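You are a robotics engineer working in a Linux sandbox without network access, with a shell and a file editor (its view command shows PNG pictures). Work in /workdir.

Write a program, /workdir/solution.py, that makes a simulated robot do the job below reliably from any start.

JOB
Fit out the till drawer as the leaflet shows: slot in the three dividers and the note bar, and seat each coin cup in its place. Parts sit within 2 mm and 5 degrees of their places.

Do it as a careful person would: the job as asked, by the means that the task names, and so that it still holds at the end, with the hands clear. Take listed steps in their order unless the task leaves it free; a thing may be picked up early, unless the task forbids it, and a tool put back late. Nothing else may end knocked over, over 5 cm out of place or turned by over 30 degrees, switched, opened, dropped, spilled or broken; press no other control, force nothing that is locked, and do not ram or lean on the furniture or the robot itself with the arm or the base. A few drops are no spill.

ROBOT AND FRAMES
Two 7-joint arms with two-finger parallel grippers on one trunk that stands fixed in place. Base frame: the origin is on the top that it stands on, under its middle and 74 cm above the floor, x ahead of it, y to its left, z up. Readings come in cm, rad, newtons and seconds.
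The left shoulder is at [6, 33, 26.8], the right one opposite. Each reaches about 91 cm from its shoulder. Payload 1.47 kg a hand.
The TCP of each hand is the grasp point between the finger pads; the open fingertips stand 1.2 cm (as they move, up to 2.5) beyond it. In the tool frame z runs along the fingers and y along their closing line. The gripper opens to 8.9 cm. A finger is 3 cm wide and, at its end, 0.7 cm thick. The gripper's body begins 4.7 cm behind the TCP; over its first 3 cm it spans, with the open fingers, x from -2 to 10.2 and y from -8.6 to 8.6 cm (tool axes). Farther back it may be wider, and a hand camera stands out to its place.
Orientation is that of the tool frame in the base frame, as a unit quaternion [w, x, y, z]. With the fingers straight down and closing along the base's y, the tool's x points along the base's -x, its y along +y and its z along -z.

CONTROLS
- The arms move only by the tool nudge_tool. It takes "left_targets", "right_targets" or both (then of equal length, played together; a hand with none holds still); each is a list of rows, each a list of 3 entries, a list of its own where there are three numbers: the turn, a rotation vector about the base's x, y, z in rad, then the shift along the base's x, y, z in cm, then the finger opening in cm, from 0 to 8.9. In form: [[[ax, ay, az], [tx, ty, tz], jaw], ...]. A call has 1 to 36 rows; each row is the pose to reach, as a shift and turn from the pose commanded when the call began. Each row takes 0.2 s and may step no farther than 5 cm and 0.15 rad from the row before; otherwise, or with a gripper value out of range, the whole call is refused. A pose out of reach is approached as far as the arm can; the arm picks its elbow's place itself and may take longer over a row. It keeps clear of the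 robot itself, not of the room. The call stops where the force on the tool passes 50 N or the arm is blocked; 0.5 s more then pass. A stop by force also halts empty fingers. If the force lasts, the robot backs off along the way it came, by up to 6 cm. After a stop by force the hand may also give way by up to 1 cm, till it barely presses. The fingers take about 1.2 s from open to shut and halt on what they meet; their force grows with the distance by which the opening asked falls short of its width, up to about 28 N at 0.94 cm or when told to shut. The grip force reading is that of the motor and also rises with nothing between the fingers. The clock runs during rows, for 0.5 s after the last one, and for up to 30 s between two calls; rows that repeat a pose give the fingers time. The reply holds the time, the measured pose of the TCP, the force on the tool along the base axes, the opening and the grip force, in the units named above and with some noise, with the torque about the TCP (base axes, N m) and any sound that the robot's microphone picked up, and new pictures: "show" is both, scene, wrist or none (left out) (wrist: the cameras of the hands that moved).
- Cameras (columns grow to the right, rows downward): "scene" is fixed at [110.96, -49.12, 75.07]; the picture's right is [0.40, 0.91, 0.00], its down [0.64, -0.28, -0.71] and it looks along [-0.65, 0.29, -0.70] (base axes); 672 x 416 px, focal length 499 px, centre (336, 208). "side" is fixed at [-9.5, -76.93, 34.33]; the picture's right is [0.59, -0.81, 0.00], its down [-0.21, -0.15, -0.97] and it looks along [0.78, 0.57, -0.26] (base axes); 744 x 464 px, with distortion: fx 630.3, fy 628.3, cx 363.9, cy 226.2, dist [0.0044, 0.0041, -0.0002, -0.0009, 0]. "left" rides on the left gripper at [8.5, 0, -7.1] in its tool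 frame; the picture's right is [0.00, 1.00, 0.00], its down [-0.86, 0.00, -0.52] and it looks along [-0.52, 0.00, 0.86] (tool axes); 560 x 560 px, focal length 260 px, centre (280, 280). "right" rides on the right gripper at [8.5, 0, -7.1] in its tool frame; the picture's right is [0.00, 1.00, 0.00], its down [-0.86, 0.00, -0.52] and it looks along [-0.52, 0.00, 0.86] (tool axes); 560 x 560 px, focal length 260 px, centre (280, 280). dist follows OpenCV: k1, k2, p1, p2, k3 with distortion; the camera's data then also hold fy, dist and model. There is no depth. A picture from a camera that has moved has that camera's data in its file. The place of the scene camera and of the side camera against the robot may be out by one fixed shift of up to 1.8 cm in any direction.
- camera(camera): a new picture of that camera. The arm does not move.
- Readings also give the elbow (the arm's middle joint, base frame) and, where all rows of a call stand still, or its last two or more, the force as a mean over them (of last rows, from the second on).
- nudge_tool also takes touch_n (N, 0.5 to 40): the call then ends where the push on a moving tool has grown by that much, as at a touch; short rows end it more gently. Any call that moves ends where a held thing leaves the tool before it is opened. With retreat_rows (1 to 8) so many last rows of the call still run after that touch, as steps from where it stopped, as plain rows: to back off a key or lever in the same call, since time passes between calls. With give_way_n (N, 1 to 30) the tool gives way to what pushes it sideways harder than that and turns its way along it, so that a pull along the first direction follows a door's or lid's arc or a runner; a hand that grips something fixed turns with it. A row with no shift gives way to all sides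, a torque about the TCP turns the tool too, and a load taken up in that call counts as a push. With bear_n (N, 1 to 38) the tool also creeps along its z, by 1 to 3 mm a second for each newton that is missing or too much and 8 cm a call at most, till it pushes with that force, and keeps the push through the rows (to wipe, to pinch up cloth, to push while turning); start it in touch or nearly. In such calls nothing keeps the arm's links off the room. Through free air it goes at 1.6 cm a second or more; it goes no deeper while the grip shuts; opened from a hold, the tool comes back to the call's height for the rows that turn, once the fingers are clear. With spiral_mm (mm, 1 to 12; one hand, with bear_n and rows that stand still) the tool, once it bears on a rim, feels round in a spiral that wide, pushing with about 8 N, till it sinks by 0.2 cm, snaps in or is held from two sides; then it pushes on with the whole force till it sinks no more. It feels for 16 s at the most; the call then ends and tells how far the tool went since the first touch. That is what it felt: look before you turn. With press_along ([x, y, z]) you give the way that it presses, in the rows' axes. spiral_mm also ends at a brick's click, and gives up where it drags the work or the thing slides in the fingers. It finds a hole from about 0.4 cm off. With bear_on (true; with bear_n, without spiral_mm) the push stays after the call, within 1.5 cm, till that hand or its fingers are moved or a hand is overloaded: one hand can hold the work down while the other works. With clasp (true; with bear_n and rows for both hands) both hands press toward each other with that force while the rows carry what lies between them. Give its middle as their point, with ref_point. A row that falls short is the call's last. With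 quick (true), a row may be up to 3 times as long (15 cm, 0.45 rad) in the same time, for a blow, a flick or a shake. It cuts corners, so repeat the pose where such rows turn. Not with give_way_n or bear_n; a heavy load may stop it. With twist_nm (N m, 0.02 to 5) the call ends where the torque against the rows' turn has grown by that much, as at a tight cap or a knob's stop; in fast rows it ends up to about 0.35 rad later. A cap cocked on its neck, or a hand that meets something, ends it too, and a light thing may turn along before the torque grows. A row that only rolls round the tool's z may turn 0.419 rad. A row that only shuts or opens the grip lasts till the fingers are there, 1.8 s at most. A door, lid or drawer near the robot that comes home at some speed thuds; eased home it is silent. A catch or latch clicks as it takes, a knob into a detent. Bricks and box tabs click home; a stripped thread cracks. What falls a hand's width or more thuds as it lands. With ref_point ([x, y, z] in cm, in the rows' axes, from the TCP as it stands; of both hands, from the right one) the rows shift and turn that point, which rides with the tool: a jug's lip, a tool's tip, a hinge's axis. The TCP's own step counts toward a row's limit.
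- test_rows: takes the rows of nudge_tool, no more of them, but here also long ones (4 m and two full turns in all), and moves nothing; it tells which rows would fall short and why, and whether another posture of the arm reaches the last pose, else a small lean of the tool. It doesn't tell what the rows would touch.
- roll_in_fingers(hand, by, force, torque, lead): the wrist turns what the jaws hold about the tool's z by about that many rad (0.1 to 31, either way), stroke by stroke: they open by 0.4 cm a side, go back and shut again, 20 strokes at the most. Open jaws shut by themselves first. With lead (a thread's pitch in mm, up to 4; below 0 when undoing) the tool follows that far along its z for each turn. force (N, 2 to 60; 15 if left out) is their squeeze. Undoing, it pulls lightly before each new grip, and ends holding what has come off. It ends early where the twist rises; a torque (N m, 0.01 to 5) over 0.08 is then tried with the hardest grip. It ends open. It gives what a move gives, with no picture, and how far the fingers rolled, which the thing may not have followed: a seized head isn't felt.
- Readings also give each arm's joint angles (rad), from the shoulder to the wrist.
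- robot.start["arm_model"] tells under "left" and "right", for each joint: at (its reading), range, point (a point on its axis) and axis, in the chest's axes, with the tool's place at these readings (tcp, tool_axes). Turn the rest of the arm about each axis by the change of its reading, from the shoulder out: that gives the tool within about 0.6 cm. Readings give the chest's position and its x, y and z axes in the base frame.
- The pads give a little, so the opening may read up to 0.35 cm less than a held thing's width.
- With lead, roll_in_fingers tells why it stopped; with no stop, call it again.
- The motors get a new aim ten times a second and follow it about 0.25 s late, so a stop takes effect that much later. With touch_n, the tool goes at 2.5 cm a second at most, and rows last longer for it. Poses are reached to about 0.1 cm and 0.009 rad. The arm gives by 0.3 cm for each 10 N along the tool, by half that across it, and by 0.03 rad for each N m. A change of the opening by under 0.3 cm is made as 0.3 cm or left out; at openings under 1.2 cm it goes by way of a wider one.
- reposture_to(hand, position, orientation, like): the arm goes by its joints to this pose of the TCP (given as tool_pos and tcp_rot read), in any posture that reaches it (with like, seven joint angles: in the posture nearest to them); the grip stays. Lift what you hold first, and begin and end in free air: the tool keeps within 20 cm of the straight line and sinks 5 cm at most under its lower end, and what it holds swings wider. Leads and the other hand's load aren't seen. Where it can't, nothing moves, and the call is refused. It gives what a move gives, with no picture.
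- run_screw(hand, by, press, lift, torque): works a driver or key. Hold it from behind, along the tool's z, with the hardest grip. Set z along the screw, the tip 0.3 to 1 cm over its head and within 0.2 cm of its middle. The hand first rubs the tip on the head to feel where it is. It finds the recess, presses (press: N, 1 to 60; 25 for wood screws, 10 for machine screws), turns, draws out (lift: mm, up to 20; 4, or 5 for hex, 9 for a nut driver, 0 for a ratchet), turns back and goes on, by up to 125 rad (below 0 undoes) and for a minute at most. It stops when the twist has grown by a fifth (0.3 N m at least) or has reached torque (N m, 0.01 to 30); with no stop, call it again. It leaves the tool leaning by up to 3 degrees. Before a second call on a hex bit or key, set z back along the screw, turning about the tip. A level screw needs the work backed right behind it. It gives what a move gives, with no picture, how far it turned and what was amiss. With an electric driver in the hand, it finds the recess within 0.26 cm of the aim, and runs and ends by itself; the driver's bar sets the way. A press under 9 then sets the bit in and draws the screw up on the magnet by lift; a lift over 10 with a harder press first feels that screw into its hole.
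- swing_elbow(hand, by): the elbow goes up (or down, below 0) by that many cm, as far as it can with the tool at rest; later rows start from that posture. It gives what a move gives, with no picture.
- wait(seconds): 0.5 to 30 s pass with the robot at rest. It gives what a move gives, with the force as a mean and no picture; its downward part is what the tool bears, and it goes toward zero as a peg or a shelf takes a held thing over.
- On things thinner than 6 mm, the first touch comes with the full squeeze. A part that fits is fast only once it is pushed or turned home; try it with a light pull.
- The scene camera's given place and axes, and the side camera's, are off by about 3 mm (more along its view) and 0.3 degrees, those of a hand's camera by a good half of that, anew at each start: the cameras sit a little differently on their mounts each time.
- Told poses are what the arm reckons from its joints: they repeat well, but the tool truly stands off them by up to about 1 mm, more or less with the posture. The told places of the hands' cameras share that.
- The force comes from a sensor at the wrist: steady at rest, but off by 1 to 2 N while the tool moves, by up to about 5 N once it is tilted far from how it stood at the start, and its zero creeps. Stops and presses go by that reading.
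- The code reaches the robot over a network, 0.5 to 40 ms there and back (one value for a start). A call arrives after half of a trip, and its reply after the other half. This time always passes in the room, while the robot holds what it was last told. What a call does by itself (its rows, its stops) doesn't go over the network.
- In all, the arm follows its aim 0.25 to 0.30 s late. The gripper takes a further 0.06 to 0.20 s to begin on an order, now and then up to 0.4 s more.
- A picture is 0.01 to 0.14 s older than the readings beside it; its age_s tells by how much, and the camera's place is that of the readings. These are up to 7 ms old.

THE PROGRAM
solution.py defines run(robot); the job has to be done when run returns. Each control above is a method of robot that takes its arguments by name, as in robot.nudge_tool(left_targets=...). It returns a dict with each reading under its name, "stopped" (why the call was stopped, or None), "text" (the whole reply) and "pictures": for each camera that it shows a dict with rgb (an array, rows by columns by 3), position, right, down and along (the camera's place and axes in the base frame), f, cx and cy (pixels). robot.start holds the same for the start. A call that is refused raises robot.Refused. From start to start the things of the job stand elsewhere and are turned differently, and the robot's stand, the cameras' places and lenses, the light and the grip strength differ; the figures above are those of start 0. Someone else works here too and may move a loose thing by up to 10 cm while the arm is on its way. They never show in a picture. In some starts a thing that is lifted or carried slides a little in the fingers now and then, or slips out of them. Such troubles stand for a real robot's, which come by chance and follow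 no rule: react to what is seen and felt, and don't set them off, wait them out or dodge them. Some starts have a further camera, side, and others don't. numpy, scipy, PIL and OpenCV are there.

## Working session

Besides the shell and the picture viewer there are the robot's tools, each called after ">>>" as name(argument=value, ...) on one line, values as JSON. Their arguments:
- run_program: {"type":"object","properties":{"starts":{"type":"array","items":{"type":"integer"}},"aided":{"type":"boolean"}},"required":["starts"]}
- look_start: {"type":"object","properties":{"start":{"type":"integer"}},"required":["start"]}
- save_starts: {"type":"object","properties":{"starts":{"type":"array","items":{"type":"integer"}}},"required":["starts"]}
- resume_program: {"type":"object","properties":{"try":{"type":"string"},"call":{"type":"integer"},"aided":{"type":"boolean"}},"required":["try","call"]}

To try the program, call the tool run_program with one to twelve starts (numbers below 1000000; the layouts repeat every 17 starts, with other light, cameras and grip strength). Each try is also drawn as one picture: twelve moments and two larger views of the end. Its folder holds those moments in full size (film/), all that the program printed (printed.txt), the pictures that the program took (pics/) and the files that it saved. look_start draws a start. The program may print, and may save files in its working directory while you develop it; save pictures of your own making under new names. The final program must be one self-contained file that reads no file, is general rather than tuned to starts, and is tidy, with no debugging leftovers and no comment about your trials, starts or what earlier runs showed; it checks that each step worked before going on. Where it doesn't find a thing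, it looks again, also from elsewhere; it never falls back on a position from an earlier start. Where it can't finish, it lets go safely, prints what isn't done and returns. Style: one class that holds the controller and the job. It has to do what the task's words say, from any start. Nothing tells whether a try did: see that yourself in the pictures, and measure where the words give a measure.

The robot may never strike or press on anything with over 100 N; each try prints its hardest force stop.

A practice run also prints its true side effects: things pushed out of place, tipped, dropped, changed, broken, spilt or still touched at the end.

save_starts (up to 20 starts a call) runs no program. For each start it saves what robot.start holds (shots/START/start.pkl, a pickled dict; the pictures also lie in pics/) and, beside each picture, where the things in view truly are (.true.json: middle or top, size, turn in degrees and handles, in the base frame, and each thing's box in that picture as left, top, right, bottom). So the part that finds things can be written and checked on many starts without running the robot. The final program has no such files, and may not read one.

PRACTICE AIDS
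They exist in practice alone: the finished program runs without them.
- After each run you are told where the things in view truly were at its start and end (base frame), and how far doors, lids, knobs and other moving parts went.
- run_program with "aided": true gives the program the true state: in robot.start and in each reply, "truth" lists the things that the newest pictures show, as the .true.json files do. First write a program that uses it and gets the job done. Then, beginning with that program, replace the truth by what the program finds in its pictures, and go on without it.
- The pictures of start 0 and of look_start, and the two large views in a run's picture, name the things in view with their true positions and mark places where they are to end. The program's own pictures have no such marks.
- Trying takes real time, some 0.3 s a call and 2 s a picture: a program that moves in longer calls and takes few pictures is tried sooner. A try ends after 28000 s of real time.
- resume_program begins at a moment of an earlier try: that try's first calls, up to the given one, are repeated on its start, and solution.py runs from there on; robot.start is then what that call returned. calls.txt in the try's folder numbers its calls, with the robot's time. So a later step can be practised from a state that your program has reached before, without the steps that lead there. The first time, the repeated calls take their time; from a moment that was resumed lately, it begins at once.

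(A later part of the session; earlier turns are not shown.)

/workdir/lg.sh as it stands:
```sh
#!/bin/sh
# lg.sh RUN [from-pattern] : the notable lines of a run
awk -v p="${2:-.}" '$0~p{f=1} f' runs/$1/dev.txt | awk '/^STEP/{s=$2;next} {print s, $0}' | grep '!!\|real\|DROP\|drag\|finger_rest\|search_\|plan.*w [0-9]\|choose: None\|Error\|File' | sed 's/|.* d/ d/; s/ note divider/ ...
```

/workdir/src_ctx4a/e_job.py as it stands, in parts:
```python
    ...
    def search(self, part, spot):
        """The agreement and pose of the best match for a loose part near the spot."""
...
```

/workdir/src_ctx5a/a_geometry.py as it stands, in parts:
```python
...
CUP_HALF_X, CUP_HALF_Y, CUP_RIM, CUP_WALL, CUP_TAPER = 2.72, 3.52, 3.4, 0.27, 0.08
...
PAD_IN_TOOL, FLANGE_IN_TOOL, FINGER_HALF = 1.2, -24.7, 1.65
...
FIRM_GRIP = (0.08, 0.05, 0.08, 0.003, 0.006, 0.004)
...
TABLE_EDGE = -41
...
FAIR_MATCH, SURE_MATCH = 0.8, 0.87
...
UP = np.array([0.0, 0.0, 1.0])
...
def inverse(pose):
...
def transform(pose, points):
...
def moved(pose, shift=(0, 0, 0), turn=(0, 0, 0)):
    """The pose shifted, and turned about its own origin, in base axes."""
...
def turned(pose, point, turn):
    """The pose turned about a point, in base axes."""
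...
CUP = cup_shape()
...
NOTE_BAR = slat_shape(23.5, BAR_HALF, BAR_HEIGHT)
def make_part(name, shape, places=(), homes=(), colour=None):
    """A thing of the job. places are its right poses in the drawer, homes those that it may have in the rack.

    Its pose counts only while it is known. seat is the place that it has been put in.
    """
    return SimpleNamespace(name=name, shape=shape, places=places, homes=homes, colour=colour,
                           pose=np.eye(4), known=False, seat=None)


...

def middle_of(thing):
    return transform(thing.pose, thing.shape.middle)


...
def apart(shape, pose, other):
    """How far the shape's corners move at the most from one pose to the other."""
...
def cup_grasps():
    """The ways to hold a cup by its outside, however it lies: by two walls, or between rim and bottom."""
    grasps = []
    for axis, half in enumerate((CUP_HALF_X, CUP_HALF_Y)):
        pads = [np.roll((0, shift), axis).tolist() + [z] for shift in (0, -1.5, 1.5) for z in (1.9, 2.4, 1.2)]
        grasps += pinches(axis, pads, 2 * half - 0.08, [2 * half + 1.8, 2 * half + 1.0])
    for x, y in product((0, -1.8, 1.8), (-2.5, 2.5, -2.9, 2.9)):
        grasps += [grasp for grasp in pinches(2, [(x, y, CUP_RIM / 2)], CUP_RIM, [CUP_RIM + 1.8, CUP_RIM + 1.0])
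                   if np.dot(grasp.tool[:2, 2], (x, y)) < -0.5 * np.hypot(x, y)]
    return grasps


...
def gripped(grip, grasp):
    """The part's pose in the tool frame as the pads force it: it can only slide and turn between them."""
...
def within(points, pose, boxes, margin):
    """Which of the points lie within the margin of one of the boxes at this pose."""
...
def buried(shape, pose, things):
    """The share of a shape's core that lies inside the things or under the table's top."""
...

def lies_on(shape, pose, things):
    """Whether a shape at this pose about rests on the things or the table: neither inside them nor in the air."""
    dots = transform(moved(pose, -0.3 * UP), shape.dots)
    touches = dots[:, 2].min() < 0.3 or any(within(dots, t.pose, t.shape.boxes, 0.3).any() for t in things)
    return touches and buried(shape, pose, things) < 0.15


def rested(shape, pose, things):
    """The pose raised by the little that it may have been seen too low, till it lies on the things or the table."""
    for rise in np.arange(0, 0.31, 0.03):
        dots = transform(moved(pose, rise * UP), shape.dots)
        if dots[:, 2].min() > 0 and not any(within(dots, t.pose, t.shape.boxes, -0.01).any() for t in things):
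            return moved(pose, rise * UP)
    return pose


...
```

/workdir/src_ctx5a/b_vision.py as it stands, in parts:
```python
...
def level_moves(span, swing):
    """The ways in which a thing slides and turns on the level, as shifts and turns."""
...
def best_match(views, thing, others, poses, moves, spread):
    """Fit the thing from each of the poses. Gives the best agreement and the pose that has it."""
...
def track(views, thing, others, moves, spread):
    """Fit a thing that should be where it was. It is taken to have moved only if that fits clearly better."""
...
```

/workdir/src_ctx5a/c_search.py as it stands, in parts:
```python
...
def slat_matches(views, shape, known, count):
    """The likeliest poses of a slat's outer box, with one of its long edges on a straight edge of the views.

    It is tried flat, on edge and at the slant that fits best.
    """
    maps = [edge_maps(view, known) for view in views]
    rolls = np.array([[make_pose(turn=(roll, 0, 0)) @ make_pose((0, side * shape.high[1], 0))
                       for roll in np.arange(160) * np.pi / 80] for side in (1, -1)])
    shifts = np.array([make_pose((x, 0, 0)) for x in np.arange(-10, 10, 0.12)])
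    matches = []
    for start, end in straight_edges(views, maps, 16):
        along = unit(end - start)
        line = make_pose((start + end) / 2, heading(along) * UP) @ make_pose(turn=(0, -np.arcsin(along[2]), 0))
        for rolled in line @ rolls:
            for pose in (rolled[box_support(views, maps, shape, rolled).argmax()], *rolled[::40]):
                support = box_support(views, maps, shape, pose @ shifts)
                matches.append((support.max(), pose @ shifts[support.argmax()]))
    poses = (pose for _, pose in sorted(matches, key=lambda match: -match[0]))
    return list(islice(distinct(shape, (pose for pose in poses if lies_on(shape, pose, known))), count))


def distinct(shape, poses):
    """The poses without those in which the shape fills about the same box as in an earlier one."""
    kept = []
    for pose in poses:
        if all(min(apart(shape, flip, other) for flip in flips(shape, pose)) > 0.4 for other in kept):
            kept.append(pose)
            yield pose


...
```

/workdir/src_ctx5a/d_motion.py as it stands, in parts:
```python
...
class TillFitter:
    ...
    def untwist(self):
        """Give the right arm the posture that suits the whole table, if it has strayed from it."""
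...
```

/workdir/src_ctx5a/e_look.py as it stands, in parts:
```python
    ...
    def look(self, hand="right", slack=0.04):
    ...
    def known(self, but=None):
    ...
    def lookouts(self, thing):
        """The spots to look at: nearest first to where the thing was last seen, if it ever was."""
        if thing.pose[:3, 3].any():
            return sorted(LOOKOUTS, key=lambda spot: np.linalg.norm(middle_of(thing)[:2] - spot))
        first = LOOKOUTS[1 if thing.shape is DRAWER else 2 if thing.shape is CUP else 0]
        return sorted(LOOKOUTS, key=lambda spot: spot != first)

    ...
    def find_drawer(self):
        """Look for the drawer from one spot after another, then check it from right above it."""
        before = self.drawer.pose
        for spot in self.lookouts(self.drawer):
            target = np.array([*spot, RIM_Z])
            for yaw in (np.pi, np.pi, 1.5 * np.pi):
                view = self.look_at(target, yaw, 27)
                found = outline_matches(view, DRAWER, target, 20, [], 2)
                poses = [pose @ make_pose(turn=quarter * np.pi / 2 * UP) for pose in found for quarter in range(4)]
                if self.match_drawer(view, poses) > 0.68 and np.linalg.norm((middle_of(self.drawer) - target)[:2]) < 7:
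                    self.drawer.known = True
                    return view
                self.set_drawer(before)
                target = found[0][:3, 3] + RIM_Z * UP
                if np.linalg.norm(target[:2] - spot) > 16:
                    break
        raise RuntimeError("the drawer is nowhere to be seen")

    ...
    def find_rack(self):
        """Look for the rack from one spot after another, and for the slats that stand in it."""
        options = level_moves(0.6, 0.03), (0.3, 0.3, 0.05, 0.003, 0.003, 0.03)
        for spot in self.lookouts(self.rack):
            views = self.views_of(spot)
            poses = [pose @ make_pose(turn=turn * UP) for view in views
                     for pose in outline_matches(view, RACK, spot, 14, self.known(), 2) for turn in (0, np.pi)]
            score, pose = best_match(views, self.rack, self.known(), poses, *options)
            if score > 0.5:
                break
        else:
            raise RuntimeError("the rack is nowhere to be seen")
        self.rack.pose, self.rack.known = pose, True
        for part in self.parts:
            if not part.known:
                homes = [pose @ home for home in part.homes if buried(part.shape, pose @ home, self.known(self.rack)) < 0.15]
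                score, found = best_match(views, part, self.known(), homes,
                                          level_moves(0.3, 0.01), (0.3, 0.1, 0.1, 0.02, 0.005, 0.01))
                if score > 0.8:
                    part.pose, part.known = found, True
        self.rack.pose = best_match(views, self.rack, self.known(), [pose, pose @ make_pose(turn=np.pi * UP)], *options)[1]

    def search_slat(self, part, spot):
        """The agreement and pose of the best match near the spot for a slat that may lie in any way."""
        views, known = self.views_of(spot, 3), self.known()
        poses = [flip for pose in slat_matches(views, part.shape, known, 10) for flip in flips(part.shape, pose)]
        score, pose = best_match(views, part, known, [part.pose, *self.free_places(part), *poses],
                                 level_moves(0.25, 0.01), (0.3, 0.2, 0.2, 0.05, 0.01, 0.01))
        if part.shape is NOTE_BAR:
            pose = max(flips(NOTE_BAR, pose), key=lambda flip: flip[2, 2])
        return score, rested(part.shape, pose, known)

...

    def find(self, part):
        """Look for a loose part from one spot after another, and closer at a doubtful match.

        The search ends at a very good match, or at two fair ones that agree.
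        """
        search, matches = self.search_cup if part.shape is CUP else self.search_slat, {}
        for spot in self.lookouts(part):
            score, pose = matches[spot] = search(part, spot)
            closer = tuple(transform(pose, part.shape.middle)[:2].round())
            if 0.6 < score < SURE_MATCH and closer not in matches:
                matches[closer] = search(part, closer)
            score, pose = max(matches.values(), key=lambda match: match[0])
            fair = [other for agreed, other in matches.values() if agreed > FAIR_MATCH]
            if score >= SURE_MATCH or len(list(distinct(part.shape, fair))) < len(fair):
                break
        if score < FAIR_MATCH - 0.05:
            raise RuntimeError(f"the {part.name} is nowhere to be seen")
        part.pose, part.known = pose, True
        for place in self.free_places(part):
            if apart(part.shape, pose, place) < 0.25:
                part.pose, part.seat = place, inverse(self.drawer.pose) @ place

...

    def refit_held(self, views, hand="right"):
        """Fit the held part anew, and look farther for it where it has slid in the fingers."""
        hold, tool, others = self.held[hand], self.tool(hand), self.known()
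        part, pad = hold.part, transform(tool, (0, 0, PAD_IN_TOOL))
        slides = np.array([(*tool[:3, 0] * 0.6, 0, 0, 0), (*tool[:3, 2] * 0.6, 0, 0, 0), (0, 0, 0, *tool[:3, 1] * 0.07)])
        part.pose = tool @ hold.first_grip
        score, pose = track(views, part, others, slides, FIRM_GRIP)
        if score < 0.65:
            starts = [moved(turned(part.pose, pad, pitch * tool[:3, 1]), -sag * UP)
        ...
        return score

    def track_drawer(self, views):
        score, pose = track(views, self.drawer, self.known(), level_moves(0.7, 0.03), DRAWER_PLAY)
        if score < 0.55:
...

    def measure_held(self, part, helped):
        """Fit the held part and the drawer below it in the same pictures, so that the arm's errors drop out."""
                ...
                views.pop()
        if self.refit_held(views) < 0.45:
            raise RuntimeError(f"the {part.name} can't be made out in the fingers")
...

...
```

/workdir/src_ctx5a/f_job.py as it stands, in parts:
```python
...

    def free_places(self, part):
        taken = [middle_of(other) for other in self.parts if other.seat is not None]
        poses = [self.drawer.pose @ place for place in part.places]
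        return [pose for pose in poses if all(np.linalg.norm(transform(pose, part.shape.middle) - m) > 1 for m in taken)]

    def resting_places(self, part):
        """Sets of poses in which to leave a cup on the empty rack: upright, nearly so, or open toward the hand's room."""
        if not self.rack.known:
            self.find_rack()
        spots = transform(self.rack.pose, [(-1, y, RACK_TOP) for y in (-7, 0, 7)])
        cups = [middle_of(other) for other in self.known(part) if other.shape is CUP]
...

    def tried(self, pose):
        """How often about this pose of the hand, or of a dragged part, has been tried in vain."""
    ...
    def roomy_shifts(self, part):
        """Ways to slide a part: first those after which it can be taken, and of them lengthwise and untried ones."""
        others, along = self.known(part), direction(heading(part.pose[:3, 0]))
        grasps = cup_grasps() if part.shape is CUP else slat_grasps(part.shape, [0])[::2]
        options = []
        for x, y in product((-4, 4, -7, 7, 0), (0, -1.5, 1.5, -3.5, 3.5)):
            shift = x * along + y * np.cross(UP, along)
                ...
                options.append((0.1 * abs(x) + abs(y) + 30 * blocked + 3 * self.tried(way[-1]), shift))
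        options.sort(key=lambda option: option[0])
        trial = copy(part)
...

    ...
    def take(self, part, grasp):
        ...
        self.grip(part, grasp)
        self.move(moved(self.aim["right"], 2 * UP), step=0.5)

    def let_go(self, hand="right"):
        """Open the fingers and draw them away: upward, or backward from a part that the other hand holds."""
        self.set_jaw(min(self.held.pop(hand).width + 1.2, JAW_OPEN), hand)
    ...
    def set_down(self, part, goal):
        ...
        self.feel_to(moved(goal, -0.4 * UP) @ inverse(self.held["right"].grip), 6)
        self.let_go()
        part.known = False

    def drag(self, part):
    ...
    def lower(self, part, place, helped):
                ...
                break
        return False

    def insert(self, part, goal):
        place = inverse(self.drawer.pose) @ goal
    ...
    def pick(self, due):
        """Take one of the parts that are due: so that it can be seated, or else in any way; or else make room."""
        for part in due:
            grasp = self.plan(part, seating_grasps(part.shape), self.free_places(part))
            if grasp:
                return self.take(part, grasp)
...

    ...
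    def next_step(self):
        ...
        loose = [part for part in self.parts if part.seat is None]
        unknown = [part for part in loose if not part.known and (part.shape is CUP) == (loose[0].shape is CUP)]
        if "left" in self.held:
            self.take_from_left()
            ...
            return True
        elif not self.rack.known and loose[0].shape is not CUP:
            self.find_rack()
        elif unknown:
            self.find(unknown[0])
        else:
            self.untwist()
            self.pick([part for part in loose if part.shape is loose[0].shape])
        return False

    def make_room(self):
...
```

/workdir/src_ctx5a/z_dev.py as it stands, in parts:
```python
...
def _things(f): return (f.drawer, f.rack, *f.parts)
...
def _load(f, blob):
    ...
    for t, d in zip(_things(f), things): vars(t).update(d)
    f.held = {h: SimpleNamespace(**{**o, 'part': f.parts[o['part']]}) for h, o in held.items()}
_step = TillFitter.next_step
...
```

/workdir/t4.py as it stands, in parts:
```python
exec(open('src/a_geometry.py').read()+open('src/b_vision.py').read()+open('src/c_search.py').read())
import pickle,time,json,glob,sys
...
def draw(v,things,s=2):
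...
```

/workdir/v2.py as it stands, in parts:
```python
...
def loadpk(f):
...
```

View /workdir/v/b.jpg

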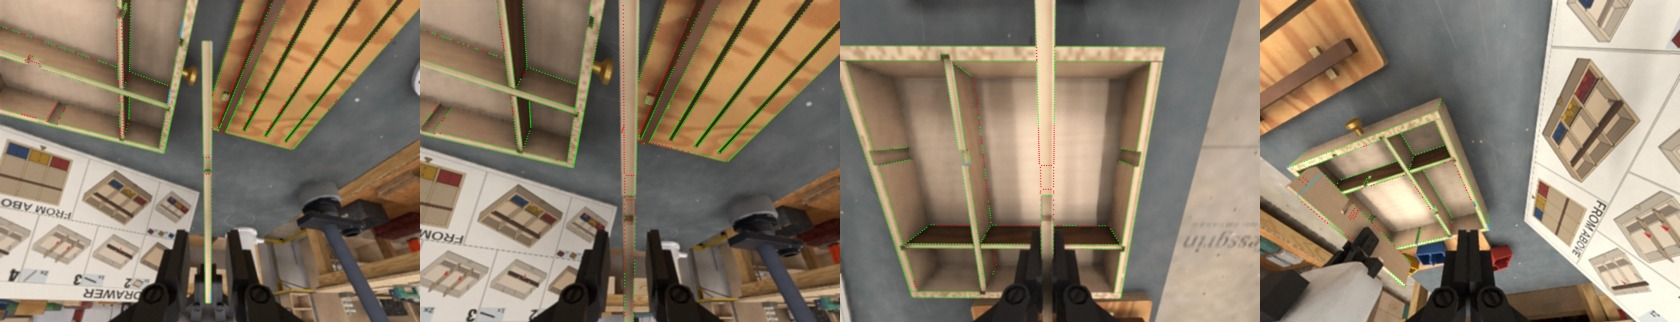

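```bash
cd /workdir; ./lg.sh 024_start15 "drag: yellow" | grep "finger_rest\|plan\|search_cup.* 0\.[89]" | cut -c1-110; echo; ./lg.sh 024_start12 "DROP first" | head -9 | cut -c1-110; awk '/DROP first/{f=1} f' runs/024_start12/dev.txt | grep "confirm\|measure_held\|feel_to" | cut -c1-150 | sed -n 1,22p; python - <<'EOF'
import glob,re,numpy as np
a=[]
for f in glob.glob('runs/02[023]*/dev.txt'):
    for l in open(f):
        m=re.search(r'measure_held.* ag (.*) grip',l)
        if m: v=list(map(float,m.group(1).split())); a.append((len(v),v[0],v[-2]))
a=np.array(a)
for n in (2,4): print(n,np.percentile(a[a[:,0]==n,1:],[1,5,25,50],axis=0).T.round(2))
EOF
```

```text
405 [694] search_cup: yellow cup (53, -19) 0.84 [ 50.5  -18.43   4.68] [-42.7   0.6  -1.1] d78
405 [701] search_cup: yellow cup (50, -18) 0.85 [ 50.5  -18.43   4.68] [ 43.2   0.1 179.3] d79
413 [710] finger_rest: [-4.  0.  0.] [ 50.5 -18.4   7.9]
425 [756] search_cup: yellow cup (53, -19) 0.82 [ 47.96 -18.04   4.62] [-42.1  -0.2  -0.7] d80
425 [764] search_cup: yellow cup (48, -18) 0.82 [ 47.94 -18.06   4.68] [ 42.2   0.1 179.5] d81
436 [773] finger_rest: [ 4. -0.  0.] [ 48.  -18.    8.9]
446 [824] search_cup: yellow cup (53, -19) 0.80 [ 50.28 -19.4    4.67] [-69.7   3.3  -1.1] d82
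446 [860] search_cup: yellow cup (40, -9) 0.82 [ 50.32 -19.44   4.59] [-69.6   0.2  -1. ] d84
520 [989] plan: yellow cup tool [-0.  -4.1  1.7] z [0. 1. 0.] w 3.4/5.2
534 [1040] search_cup: yellow cup (28, -21) 0.87 [ 28.41 -15.8    5.33] [ 89.6  -0.6 134.8] d96
534 [1059] search_cup: yellow cup (28, -16) 0.89 [ 28.38 -15.81   5.33] [-89.9   0.5 -45.4] d97
549 [1059] plan: yellow cup tool [-0.  -3.7  1.7] z [0. 1. 0.] w 3.4/5.2
563 [1104] search_cup: yellow cup (28, -21) 0.88 [ 28.44 -15.73   5.37] [-89.7   0.7 -44.6] d100
570 [1104] plan: yellow cup tool [-0.  -3.7  1.7] z [0. 1. 0.] w 3.4/5.2
584 [1148] search_cup: yellow cup (28, -21) 0.88 [ 29.16 -17.39   5.28] [90.2 -0.4 90.5] d103
591 [1148] plan: yellow cup tool [0.  1.1 2.4] z [ 0.   -0.92 -0.38] w 5.4/7.2
605 [1194] search_cup: yellow cup (28, -21) 0.94 [ 26.79 -17.7    4.09] [-0.1  0.3 46.3]
611 [1194] plan: yellow cup tool [0.1 0.  3.9] z [-0.1  0.  -1. ] w 0.5/1.9

 DROP first note at row 13 of 15
 [150] !! nudge: the first note slipped out of the fingers  d13
91 [179] search_slat: second note (28, -21) 0.92 [ 21.83 -22.23   2.69] [ 0.3 -0.3 85.5] d14
94 [179] plan: first note tool [0.3 0.  4.4] z [-0.29  0.   -0.96] w 0.6/2.4
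103 [261] !! insert: the first note would not go in  d37
177 [323] !! insert: the first note would not go in  d58
250 [371] !! insert: the first note would not go in  d72
302 [420] !! insert: the first note would not go in  d88
438 [511] search_slat: second note (28, -21) 0.76 [ 38.9  -53.39   2.48] [ 62.4  -8.  166.7] d110
[194] confirm: first note divider [ 21.9  -22.17   2.71] [-0.2 -0.2 85.4] 0.93 d15
[199] feel_to: short 0.03 F [-0.3, -0.1, 0.1] T [0.03, -0.05, 0.02] w 2.4 
[199] confirm: first note divider [ 21.85 -22.14   2.71] [-0.1 -0.2 85.9] 0.67 d16
[212] measure_held: d17 off [ 0.71 -0.37 90.39] [ 3.5 -0.4  1.6] ag 0.77 0.93 0.85 0.81 grip [-0.95  0.01  4.25]
[215] feel_to: short 0.19 F [0.3, 0.1, 2.5] T [-0.05, 0.03, 0.07] w 0.61 
[215] measure_held: d18 off [ 0.12  0.46 55.91] [ 3.2 -0.6  1.8] ag 0.70 0.92 0.92 0.82 grip [-0.97  0.    4.25]
[217] feel_to: short 0.19 F [0.3, 0.2, 2.5] T [-0.05, 0.04, 0.03] w 0.61 
[218] feel_to: short 1.09 F [-0.5, 0.0, -0.1] T [-0.01, -0.07, -0.02] w 0.61 stopped in row 5 (righ
[218] measure_held: d19 off [ 0.39  5.85 51.31] [15.7  1.   1.2] ag 0.74 0.87 0.48 0.87 grip [-0.99 -0.    4.22]
[222] feel_to: short 5.31 F [-0.1, -0.6, 0.2] T [0.0, 0.01, 0.0] w 0.61 stopped in row 3 (righ
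[222] measure_held: d20 off [-1.03  5.93 43.33] [12.  13.7 -1.9] ag 0.81 0.88 0.50 0.88 grip [-0.96 -0.04  4.85]
[223] feel_to: short 4.71 F [-0.1, -1.7, 0.0] T [-0.01, -0.04, -0.01] w 0.61 stopped in row 3 (righ
[223] measure_held: d21 off [-1.19  6.34 43.64] [16.5  3.8 -3. ] ag 0.82 0.87 0.46 0.83 grip [-0.91 -0.03  4.81]
[226] measure_held: d22 off [ 0.6   5.68 66.49] [18.4 -7.7  0.6] ag 0.71 0.90 0.74 0.81 grip [-1.    0.01  4.2 ]
[228] feel_to: short 0.19 F [0.4, 1.2, 2.1] T [-0.22, 0.0, 0.02] w 0.61 
[228] measure_held: d23 off [-0.88  0.08 56.05] [ 2.2 -2.9  0.1] ag 0.73 0.92 0.87 0.80 grip [-0.95  0.04  4.18]
[229] feel_to: short 0.20 F [0.4, 2.0, 4.0] T [-0.18, 0.01, -0.01] w 0.61 
[230] feel_to: short 1.18 F [1.1, 0.1, 1.1] T [0.0, -0.06, -0.02] w 0.61 stopped in row 5 (righ
[230] measure_held: d24 off [ 0.49  4.99 52.68] [17.  -4.3  1.4] ag 0.73 0.86 0.90 0.86 grip [-0.96  0.03  4.16]
[232] feel_to: short 5.48 F [2.0, 0.0, 1.0] T [0.05, -0.08, -0.01] w 0.61 stopped in row 4 (righ
[232] measure_held: d25 off [-0.21  6.47 50.59] [23.6 -9.4  2.1] ag 0.74 0.87 0.64 0.87 grip [-0.95  0.    4.18]
[234] feel_to: short 5.38 F [-0.3, -1.5, 0.7] T [-0.06, 0.01, 0.0] w 0.61 stopped in row 4 (righ
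2 [[0.69 0.73 0.81 0.86]
 [0.69 0.73 0.81 0.86]]
4 [[0.39 0.5  0.66 0.72]
 [0.54 0.6  0.69 0.82]]
```

```bash
cd /workdir; python dd.py 024_start12 0.75 14 18; sed -n '/DROP first/,$p' runs/024_start12/dev.txt | grep -m3 "find_rack\|search_slat" | cut -c1-130
```

```text
[167] find_rack: [ 28.36 -22.74   1.29] [ 0.1  0.1 -4.5] [1, 1, 0, 1, 0, 0, 0]
[179] search_slat: second note divider (28, -21) 0.92 [ 21.83 -22.23   2.69] [ 0.3 -0.3 85.5] d14
[499] find_rack: [ 28.35 -22.74   1.28] [ 0.   0.1 -4.5] [1, 1, 0, 1, 0, 0, 0]
```

View /workdir/v/b.jpg

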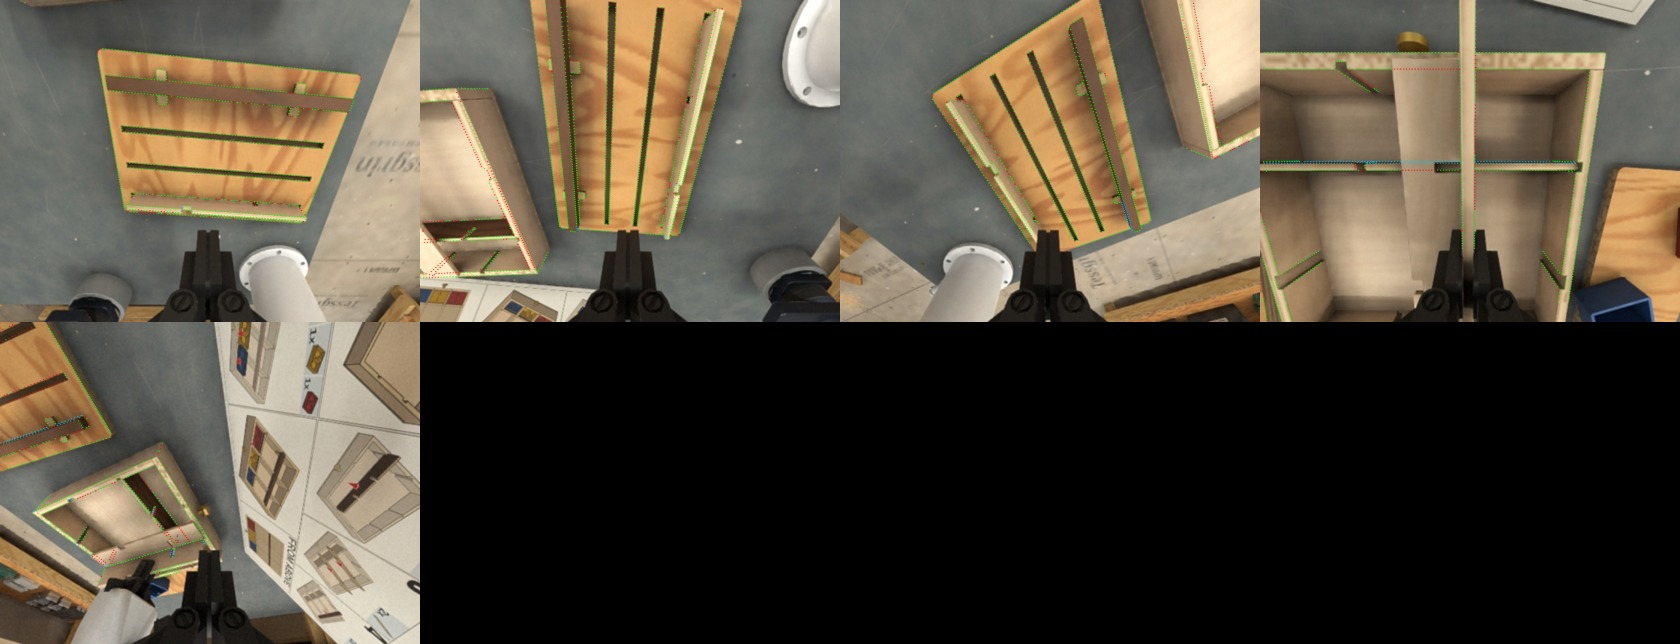

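```bash
cd /workdir; python - <<'EOF'
exec(open('v2.py').read().split("if __name__")[0])
ims=[]
for run,n,k in (('024_start15',71,1),('024_start15',79,0),('024_start15',82,1),('024_start0',30,1)):
    tag,vs,parts=loadpk(f'runs/{run}/d{n:03d}.pkl')
    kn=[p for p in parts.values() if p.known]
    ims.append(cv2.resize(draw(vs[k],kn)[100:800,200:950],None,fx=.58,fy=.58,interpolation=cv2.INTER_AREA))
cv2.imwrite('v/b.jpg',np.hstack(ims),[1,92])
EOF
./lg.sh 024_start0 DROP | head -8 | cut -c1-110; ./lg.sh 024_start6 "DROP yellow" | grep -v "search_.* 0\.[0-6]" | cut -c1-110 | head -20
```

```text
 DROP first note at row 3 of 22
 [95] !! nudge: the first note slipped out of the fingers  d9
66 [124] search_slat: second note (28, -21) 0.89 [ 22.71 -22.26   2.65] [ 0.7 -0.3 96.2] d10
69 [124] search_slat: note bar (28, -21) 0.41 [ 32.56 -19.47   3.93] [ -0.5   0.4 -90.1] d11
69 [148] search_slat: note bar (40, -31) 0.47 [ 38.08 -20.65   3.57] [ 74.1  -7.  -88. ] d12
69 [164] search_slat: note bar (40, -9) 0.50 [45.51  4.81  0.73] [-50.7  -0.2  -3.1] d13
69 [181] search_slat: note bar (53, -19) 0.61 [ 37.81 -19.9    3.47] [ 37.   -2.7 -88.2] d14
69 [198] search_slat: note bar (38, -20) 0.45 [ 37.02 -20.6    3.91] [ -0.1   0.8 -90.5] d15
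 DROP yellow cup at row 4 of 22
 [405] !! nudge: the yellow cup slipped out of the fingers  d46
248 [446] search_cup: yellow cup (64, -32) 0.89 [ 64.34 -32.01   2.19] [-155.4   -0.5   84.5] d48
262 [457] search_cup: blue cup (77, -22) 0.97 [ 76.53 -19.97   3.5 ] [ -0.4  -1.  177.7] d49
266 [457] plan: blue cup tool [0.3 0.  3.8] z [-0.29  0.   -0.96] w 0.5/1.9
287 [497] plan: yellow cup tool [ 0.  -0.8  0.4] z [0.   0.71 0.71] w 5.4/7.2
299 [520] choose: None
299 [520] choose: None
299 [520] choose: None
314 [550] plan: yellow cup tool [ 0.  -1.1  2.5] z [ 0.    0.88 -0.47] w 5.4/7.2
322 [568] choose: None
322 [568] choose: None
334 [591] plan: yellow cup tool [-0.   0.   3.9] z [ 0.  0. -1.] w 0.5/1.9
342 [609] !! nudge: the yellow cup slipped out of the fingers  d63
349 [631] search_cup: yellow cup (53, -19) 0.81 [ 32.38 -23.71   4.54] [ 29.9 -89.3  28.8] d64
349 [649] search_cup: yellow cup (32, -24) 0.90 [ 32.45 -23.81   4.57] [ -8.8 -89.8  67.1] d65
363 [661] plan: yellow cup tool [ 3.  -2.5  1.7] z [-1.  0.  0.] w 3.4/5.2
375 [684] choose: None
375 [684] choose: None
375 [684] choose: None
```

View /workdir/v/b.jpg

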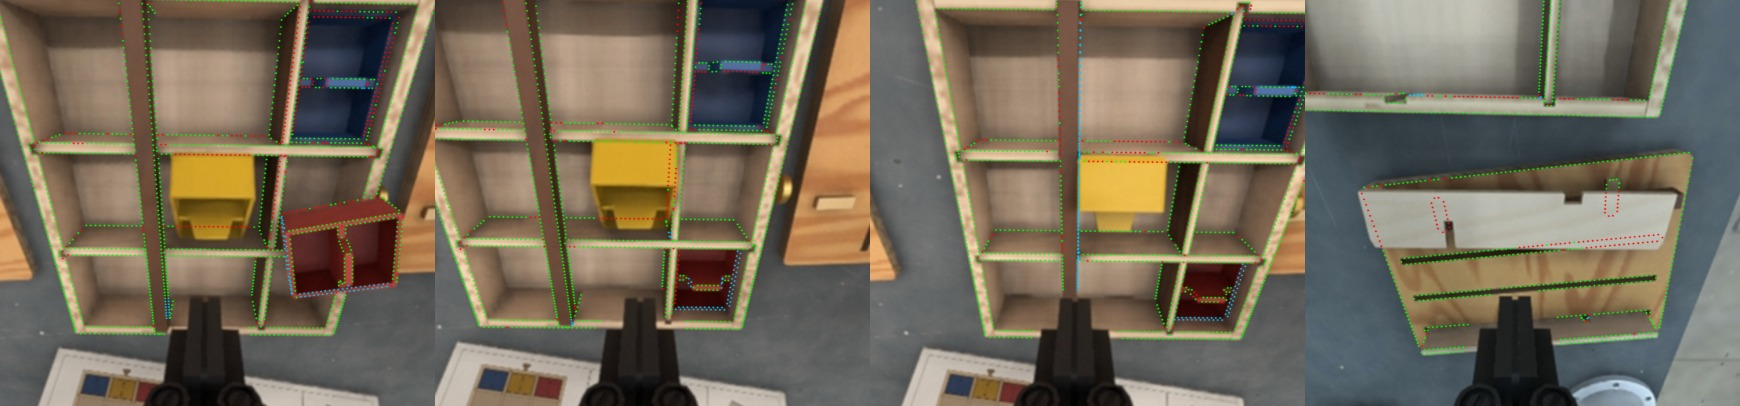

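```bash
cd /workdir; python - <<'EOF'
def edit(p,*pairs):
    s=open(p).read()
    for a,b in pairs:
        if isinstance(a,tuple): a=s[s.index(a[0]):s.index(a[1],s.index(a[0]))]
        assert a in s,a
        s=s.replace(a,b)
    open(p,'w').write(s)
open('ed.py','w').write('''def edit(p,*pairs):
    """edit(file, (old,new), ((from,upto),new), ...)"""
    p='src/'+p; s=open(p).read()
    for a,b in pairs:
        if isinstance(a,tuple): a=s[s.index(a[0]):s.index(a[1],s.index(a[0]))]
        assert a in s,a
        s=s.replace(a,b)
    open(p,'w').write(s)
''')
from ed import edit
edit('a_geometry.py',
(("def lies_on(","def rested("),'''def hovers(shape, pose, things):
    """Whether a shape at this pose is clearly off the things and the table."""
    dots = transform(moved(pose, -0.3 * UP), shape.dots)
    return dots[:, 2].min() > 0.3 and not any(within(dots, t.pose, t.shape.boxes, 0.3).any() for t in things)


'''),
('''        pads = [np.roll((0, shift), axis).tolist() + [z] for shift in (0, -1.5, 1.5) for z in (1.9, 2.4, 1.2)]
''','''        far = (CUP_HALF_Y, CUP_HALF_X)[axis] - 0.8
        spots = [*product((0, -1.5, 1.5), (1.9, 2.4, 1.2)), *product((-far, far), (2.6, 0.8))]
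        pads = [np.roll((0, shift), axis).tolist() + [z] for shift, z in spots]
'''),
('''    Its pose counts only while it is known. seat is the place that it has been put in.
''','''    Its pose counts only while it is known. origin is where it was first seen, seat the place that it has been put in.
'''),
("pose=np.eye(4), known=False, seat=None)","pose=np.eye(4), known=False, origin=None, seat=None)"),
('''def middle_of(thing):''','''def sighted(thing, pose):
    thing.pose, thing.known = pose, True
    if thing.origin is None:
        thing.origin = pose[:3, 3]


def middle_of(thing):'''))
edit('c_search.py',
(("                matches.append((support.max(), pose @ shifts","def distinct"),'''                best = pose @ shifts[support.argmax()]
                if buried(shape, best, known) < 0.15:
                    matches.append((support.max() - 5 * hovers(shape, best, known), best))
    return list(islice(distinct(shape, [pose for _, pose in sorted(matches, key=lambda match: -match[0])]), count))


'''))
edit('e_look.py',
("        if thing.pose[:3, 3].any():","        if thing.origin is not None:"),
("                    self.drawer.known = True\n","                    sighted(self.drawer, self.drawer.pose)\n"),
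("        self.rack.pose, self.rack.known = pose, True\n","        sighted(self.rack, pose)\n"),
("                    part.pose, part.known = found, True\n","                    sighted(part, found)\n"),
(("        score, pose = best_match(views, part, known, [part.pose, *self.free","        if part.shape is NOTE_BAR:"),'''        poses += [pose for pose in (part.pose, *self.free_places(part)) if buried(part.shape, pose, known) < 0.15]
        score, pose = best_match(views, part, known, poses, level_moves(0.25, 0.01), (0.3, 0.2, 0.2, 0.05, 0.01, 0.01))
'''),
("    def find(self, part):","    def find(self, part, spots):"),
("        for spot in self.lookouts(part):\n            score, pose = matches","        for spot in spots:\n            score, pose = matches"),
(("        if score < FAIR_MATCH - 0.05:","    def refit_held("),'''        if score > FAIR_MATCH - 0.05:
            sighted(part, pose)
            for place in self.free_places(part):
                if apart(part.shape, pose, place) < 0.25:
                    part.pose, part.seat = place, inverse(self.drawer.pose) @ place

    def survey(self, due):
        """Find the parts that are due, and the slats among them. A slat that is hidden is taken to lie where it did."""
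        for part in due:
            if not part.known:
                self.find(part, self.lookouts(part))
        if not any(part.known for part in due):
            raise RuntimeError(f"the {due[0].name} is nowhere to be seen")
        for part in self.parts:
            if part.shape not in (CUP, due[0].shape) and not part.known:
                self.find(part, self.lookouts(part)[:1])
                part.known = part.origin is not None

    def confirm(self, part):
        """Refine a part's pose in a new view, and make sure that it is still there."""
        views = [self.look(slack=1e-3)]
        if self.held:
            there = self.refit_held(views, *self.held) > 0.4
        else:
            tilt = 0.015 if part.shape is CUP else 0.004
            upright = part.pose[2, 2] > 0.7
            spread = (0.2, 0.2, 0.08, 0.015, tilt, 0.03) if upright else (0.2, 0.08, 0.2, 0.015, 0.03, tilt)
            score, pose = track(views, part, self.known(), level_moves(0.6, 0.05), spread)
            there = score > 0.55
            part.pose = pose if there else part.pose
        if not there:
            raise RuntimeError(f"the {part.name} is not where it was")
        return views

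'''),
(("    def refit_held(","    def track_drawer("),'''    def refit_held(self, views, hand="right", doubt=False):
        """Fit the held part anew, and look farther for it where it may have slid in the fingers."""
        hold, tool, others = self.held[hand], self.tool(hand), self.known()
        part, pad = hold.part, transform(tool, (0, 0, PAD_IN_TOOL))
        across, closing, along = tool[:3, :3].T
        slides = np.array([(*0.6 * across, 0, 0, 0), (*0.6 * along, 0, 0, 0), (0, 0, 0, *0.07 * closing)])
        part.pose = tool @ hold.first_grip
        score, pose = track(views, part, others, slides, FIRM_GRIP)
        if score < 0.65 or doubt:
            slips = [*product([0], (-1, 0, 1, 2), np.arange(-4, 5) * 0.13), *product((-1.2, 1.2), (-1, 0, 1), [0])]
            starts = [moved(turned(part.pose, pad, pitch * closing), x * across + z * along) for x, z, pitch in slips]
            slid = best_match(views, part, others, starts, slides, np.multiply(FIRM_GRIP, (3, 1, 3, 1, 5, 1)))
            score, pose = slid if slid[0] > max(score + (0.05 if doubt else 0.15), 0.55) else (score, pose)
        if hand == "left":
            hold.first_grip = inverse(tool) @ pose
        elif apart(part.shape, pose, part.pose) > 0.3:
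            hold.first_grip = gripped(inverse(tool) @ pose, hold.grasp)
        part.pose, hold.grip = pose, inverse(tool) @ pose
        return score

'''),
("    def measure_held(self, part, helped):","    def measure_held(self, part, helped, doubt=False):"),
("self.refit_held(views) < 0.45","self.refit_held(views, doubt=doubt) < 0.45"))
edit('f_job.py',
(("    def free_places(self, part):","    def resting_places("),'''    def free_places(self, part):
        """The part's places in the drawer, but for those that another part has taken or lies across."""
        shaft = np.array([(part.shape.corners[0], part.shape.high + 15 * UP)])
        others = [other for other in self.parts if other.known and other is not part]
        points = [middle_of(other) for other in others if other.seat is not None and other.shape is part.shape]
        points += [dot for other in others if other.seat is None for dot in transform(other.pose, other.shape.dots)]
        poses = [self.drawer.pose @ place for place in part.places]
        return [pose for pose in poses if not within(np.reshape(points, (-1, 3)), pose, shaft, -0.1).any()]

'''),
(('''        options = []
        for x, y in product((-4, 4, -7, 7, 0)''',"        options.sort(key"),'''        carrier = min((self.drawer, self.rack), key=lambda thing: np.linalg.norm(middle_of(thing) - middle_of(part)))
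        options = []
        for x, y in product((-4, 4, -7, 7, -2, 2, 0), (0, -1.5, 1.5, -3.5, 3.5)):
            shift = x * along + y * np.cross(UP, along)
            way = [moved(part.pose, share * shift + 0.2 * UP) for share in (0.25, 0.5, 0.75, 1)]
            blocked = max(buried(part.shape, pose, others) for pose in way)
            stray = np.linalg.norm(carrier.pose[:3, 3] + shift - carrier.origin)
            allowed = stray < (3 if blocked > 0.02 else 7.5)
            if shift.any() and allowed and transform(way[-1], part.shape.corners)[:, 1].min() > TABLE_EDGE:
                options.append((0.1 * abs(abs(x) - 4) + abs(y) + 30 * blocked + 3 * self.tried(way[-1]), shift))
'''),
('''"""Ways to slide a part: first those after which it can be taken, and of them lengthwise and untried ones."""
''','''"""Ways to slide a part: first those after which it can be taken, and of them lengthwise and untried ones.

        The drawer or the rack under it may go along where the way is blocked, and must not stray far.
        """
'''),
('''        self.let_go()
        part.known = False
''','''        self.attempts.append(self.tool())
        self.let_go()
        part.known = False
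'''),
('''step=0.5)
        else:
            raise RuntimeError(f"the {part.name} would not go in")''','''step=0.5)
            self.measure_held(part, helped, doubt=True)
        else:
            raise RuntimeError(f"the {part.name} would not go in")'''),
('''or else make room."""
        for part in due:
            grasp''','''or else make room."""
        due = [part for part in due if self.free_places(part)] or due
        for part in due:
            grasp'''),
('''        unknown = [part for part in loose if not part.known and (part.shape is CUP) == (loose[0].shape is CUP)]
''',''),
(("        elif not self.rack.known and loose[0]","        return False\n\n    def make_room"),'''        elif not self.rack.known and loose[0].shape is not CUP:
            self.find_rack()
        else:
            due = [part for part in loose if part.shape is loose[0].shape]
            self.survey(due)
            if all(part.seat is None for part in due):
                self.untwist()
                self.pick([part for part in due if part.known])
'''))
edit('z_dev.py',("    f.held = {h: Simple","    for t in _things(f):\n        if t.origin is None and t.pose[:3, 3].any(): t.origin = t.pose[:3, 3]\n    f.held = {h: Simple"),("'find', ","'survey', "))
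EOF
grep -n "shape not in\|shape in" src/*.py; ./build.sh; python t11.py 2 4 6 9 | cut -c1-140
```

```text
src/e_look.py:162:            if part.shape not in (CUP, due[0].shape) and not part.known:
1765 solution.py
2 coin d 0.93 [ 52.93 -21.08   3.45] [-89.  -13.3 175.8] (53, -21, 3.6, 176) [0.93 0.91 0.81 0.93 0.84 0.57 0.46 0.37] 5.9+2.2s
4 first  0.95 [ 30.23 -18.63   3.28] [-48.6   0.1 -82.3] (30.2, -18.6, 3.5, -82) [0.94 0.72 0.82 0.95 0.75 0.58 0.62 0.58] 4.8+2.2s
6 coin d 0.95 [ 55.63 -20.16   5.16] [-1.2 13.2 -0.6] (55.8, -20.1, 5.4, 180) [0.81 0.8  0.67 0.73 0.76 0.95 0.66 0.57] 5.7+1.3s
9 coin d 0.92 [ 49.11 -20.9    4.1 ] [92.8 16.  27.9] (49.1, -20.9, 4.2, 28) [0.91 0.91 0.92 0.91 0.59 0.68 0.86 0.68] 3.3+1.7s
```

```bash
cd /workdir && ls && wc -l src/*.py solution.py
```

```text
base.py
build.sh
data
dc.py
dd.py
dev_drop.py
drawers.pkl
ed.py
lg.sh
ls_truth.py
mont.py
pics
rs.sh
runs
shots
solution.py
src
src_ctx4a
src_ctx5a
start0
sv.py
t1.py
t10.py
t11.py
t12.py
t2.py
t3.py
t4.py
t5.py
t6.py
t7.py
t8.py
t9.py
tl.py
v
v1.py
v2.py
   448 src/a_geometry.py
   214 src/b_vision.py
   207 src/c_search.py
   173 src/d_motion.py
   239 src/e_look.py
   376 src/f_job.py
   108 src/z_dev.py
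  1765 solution.py
  3530 total
```

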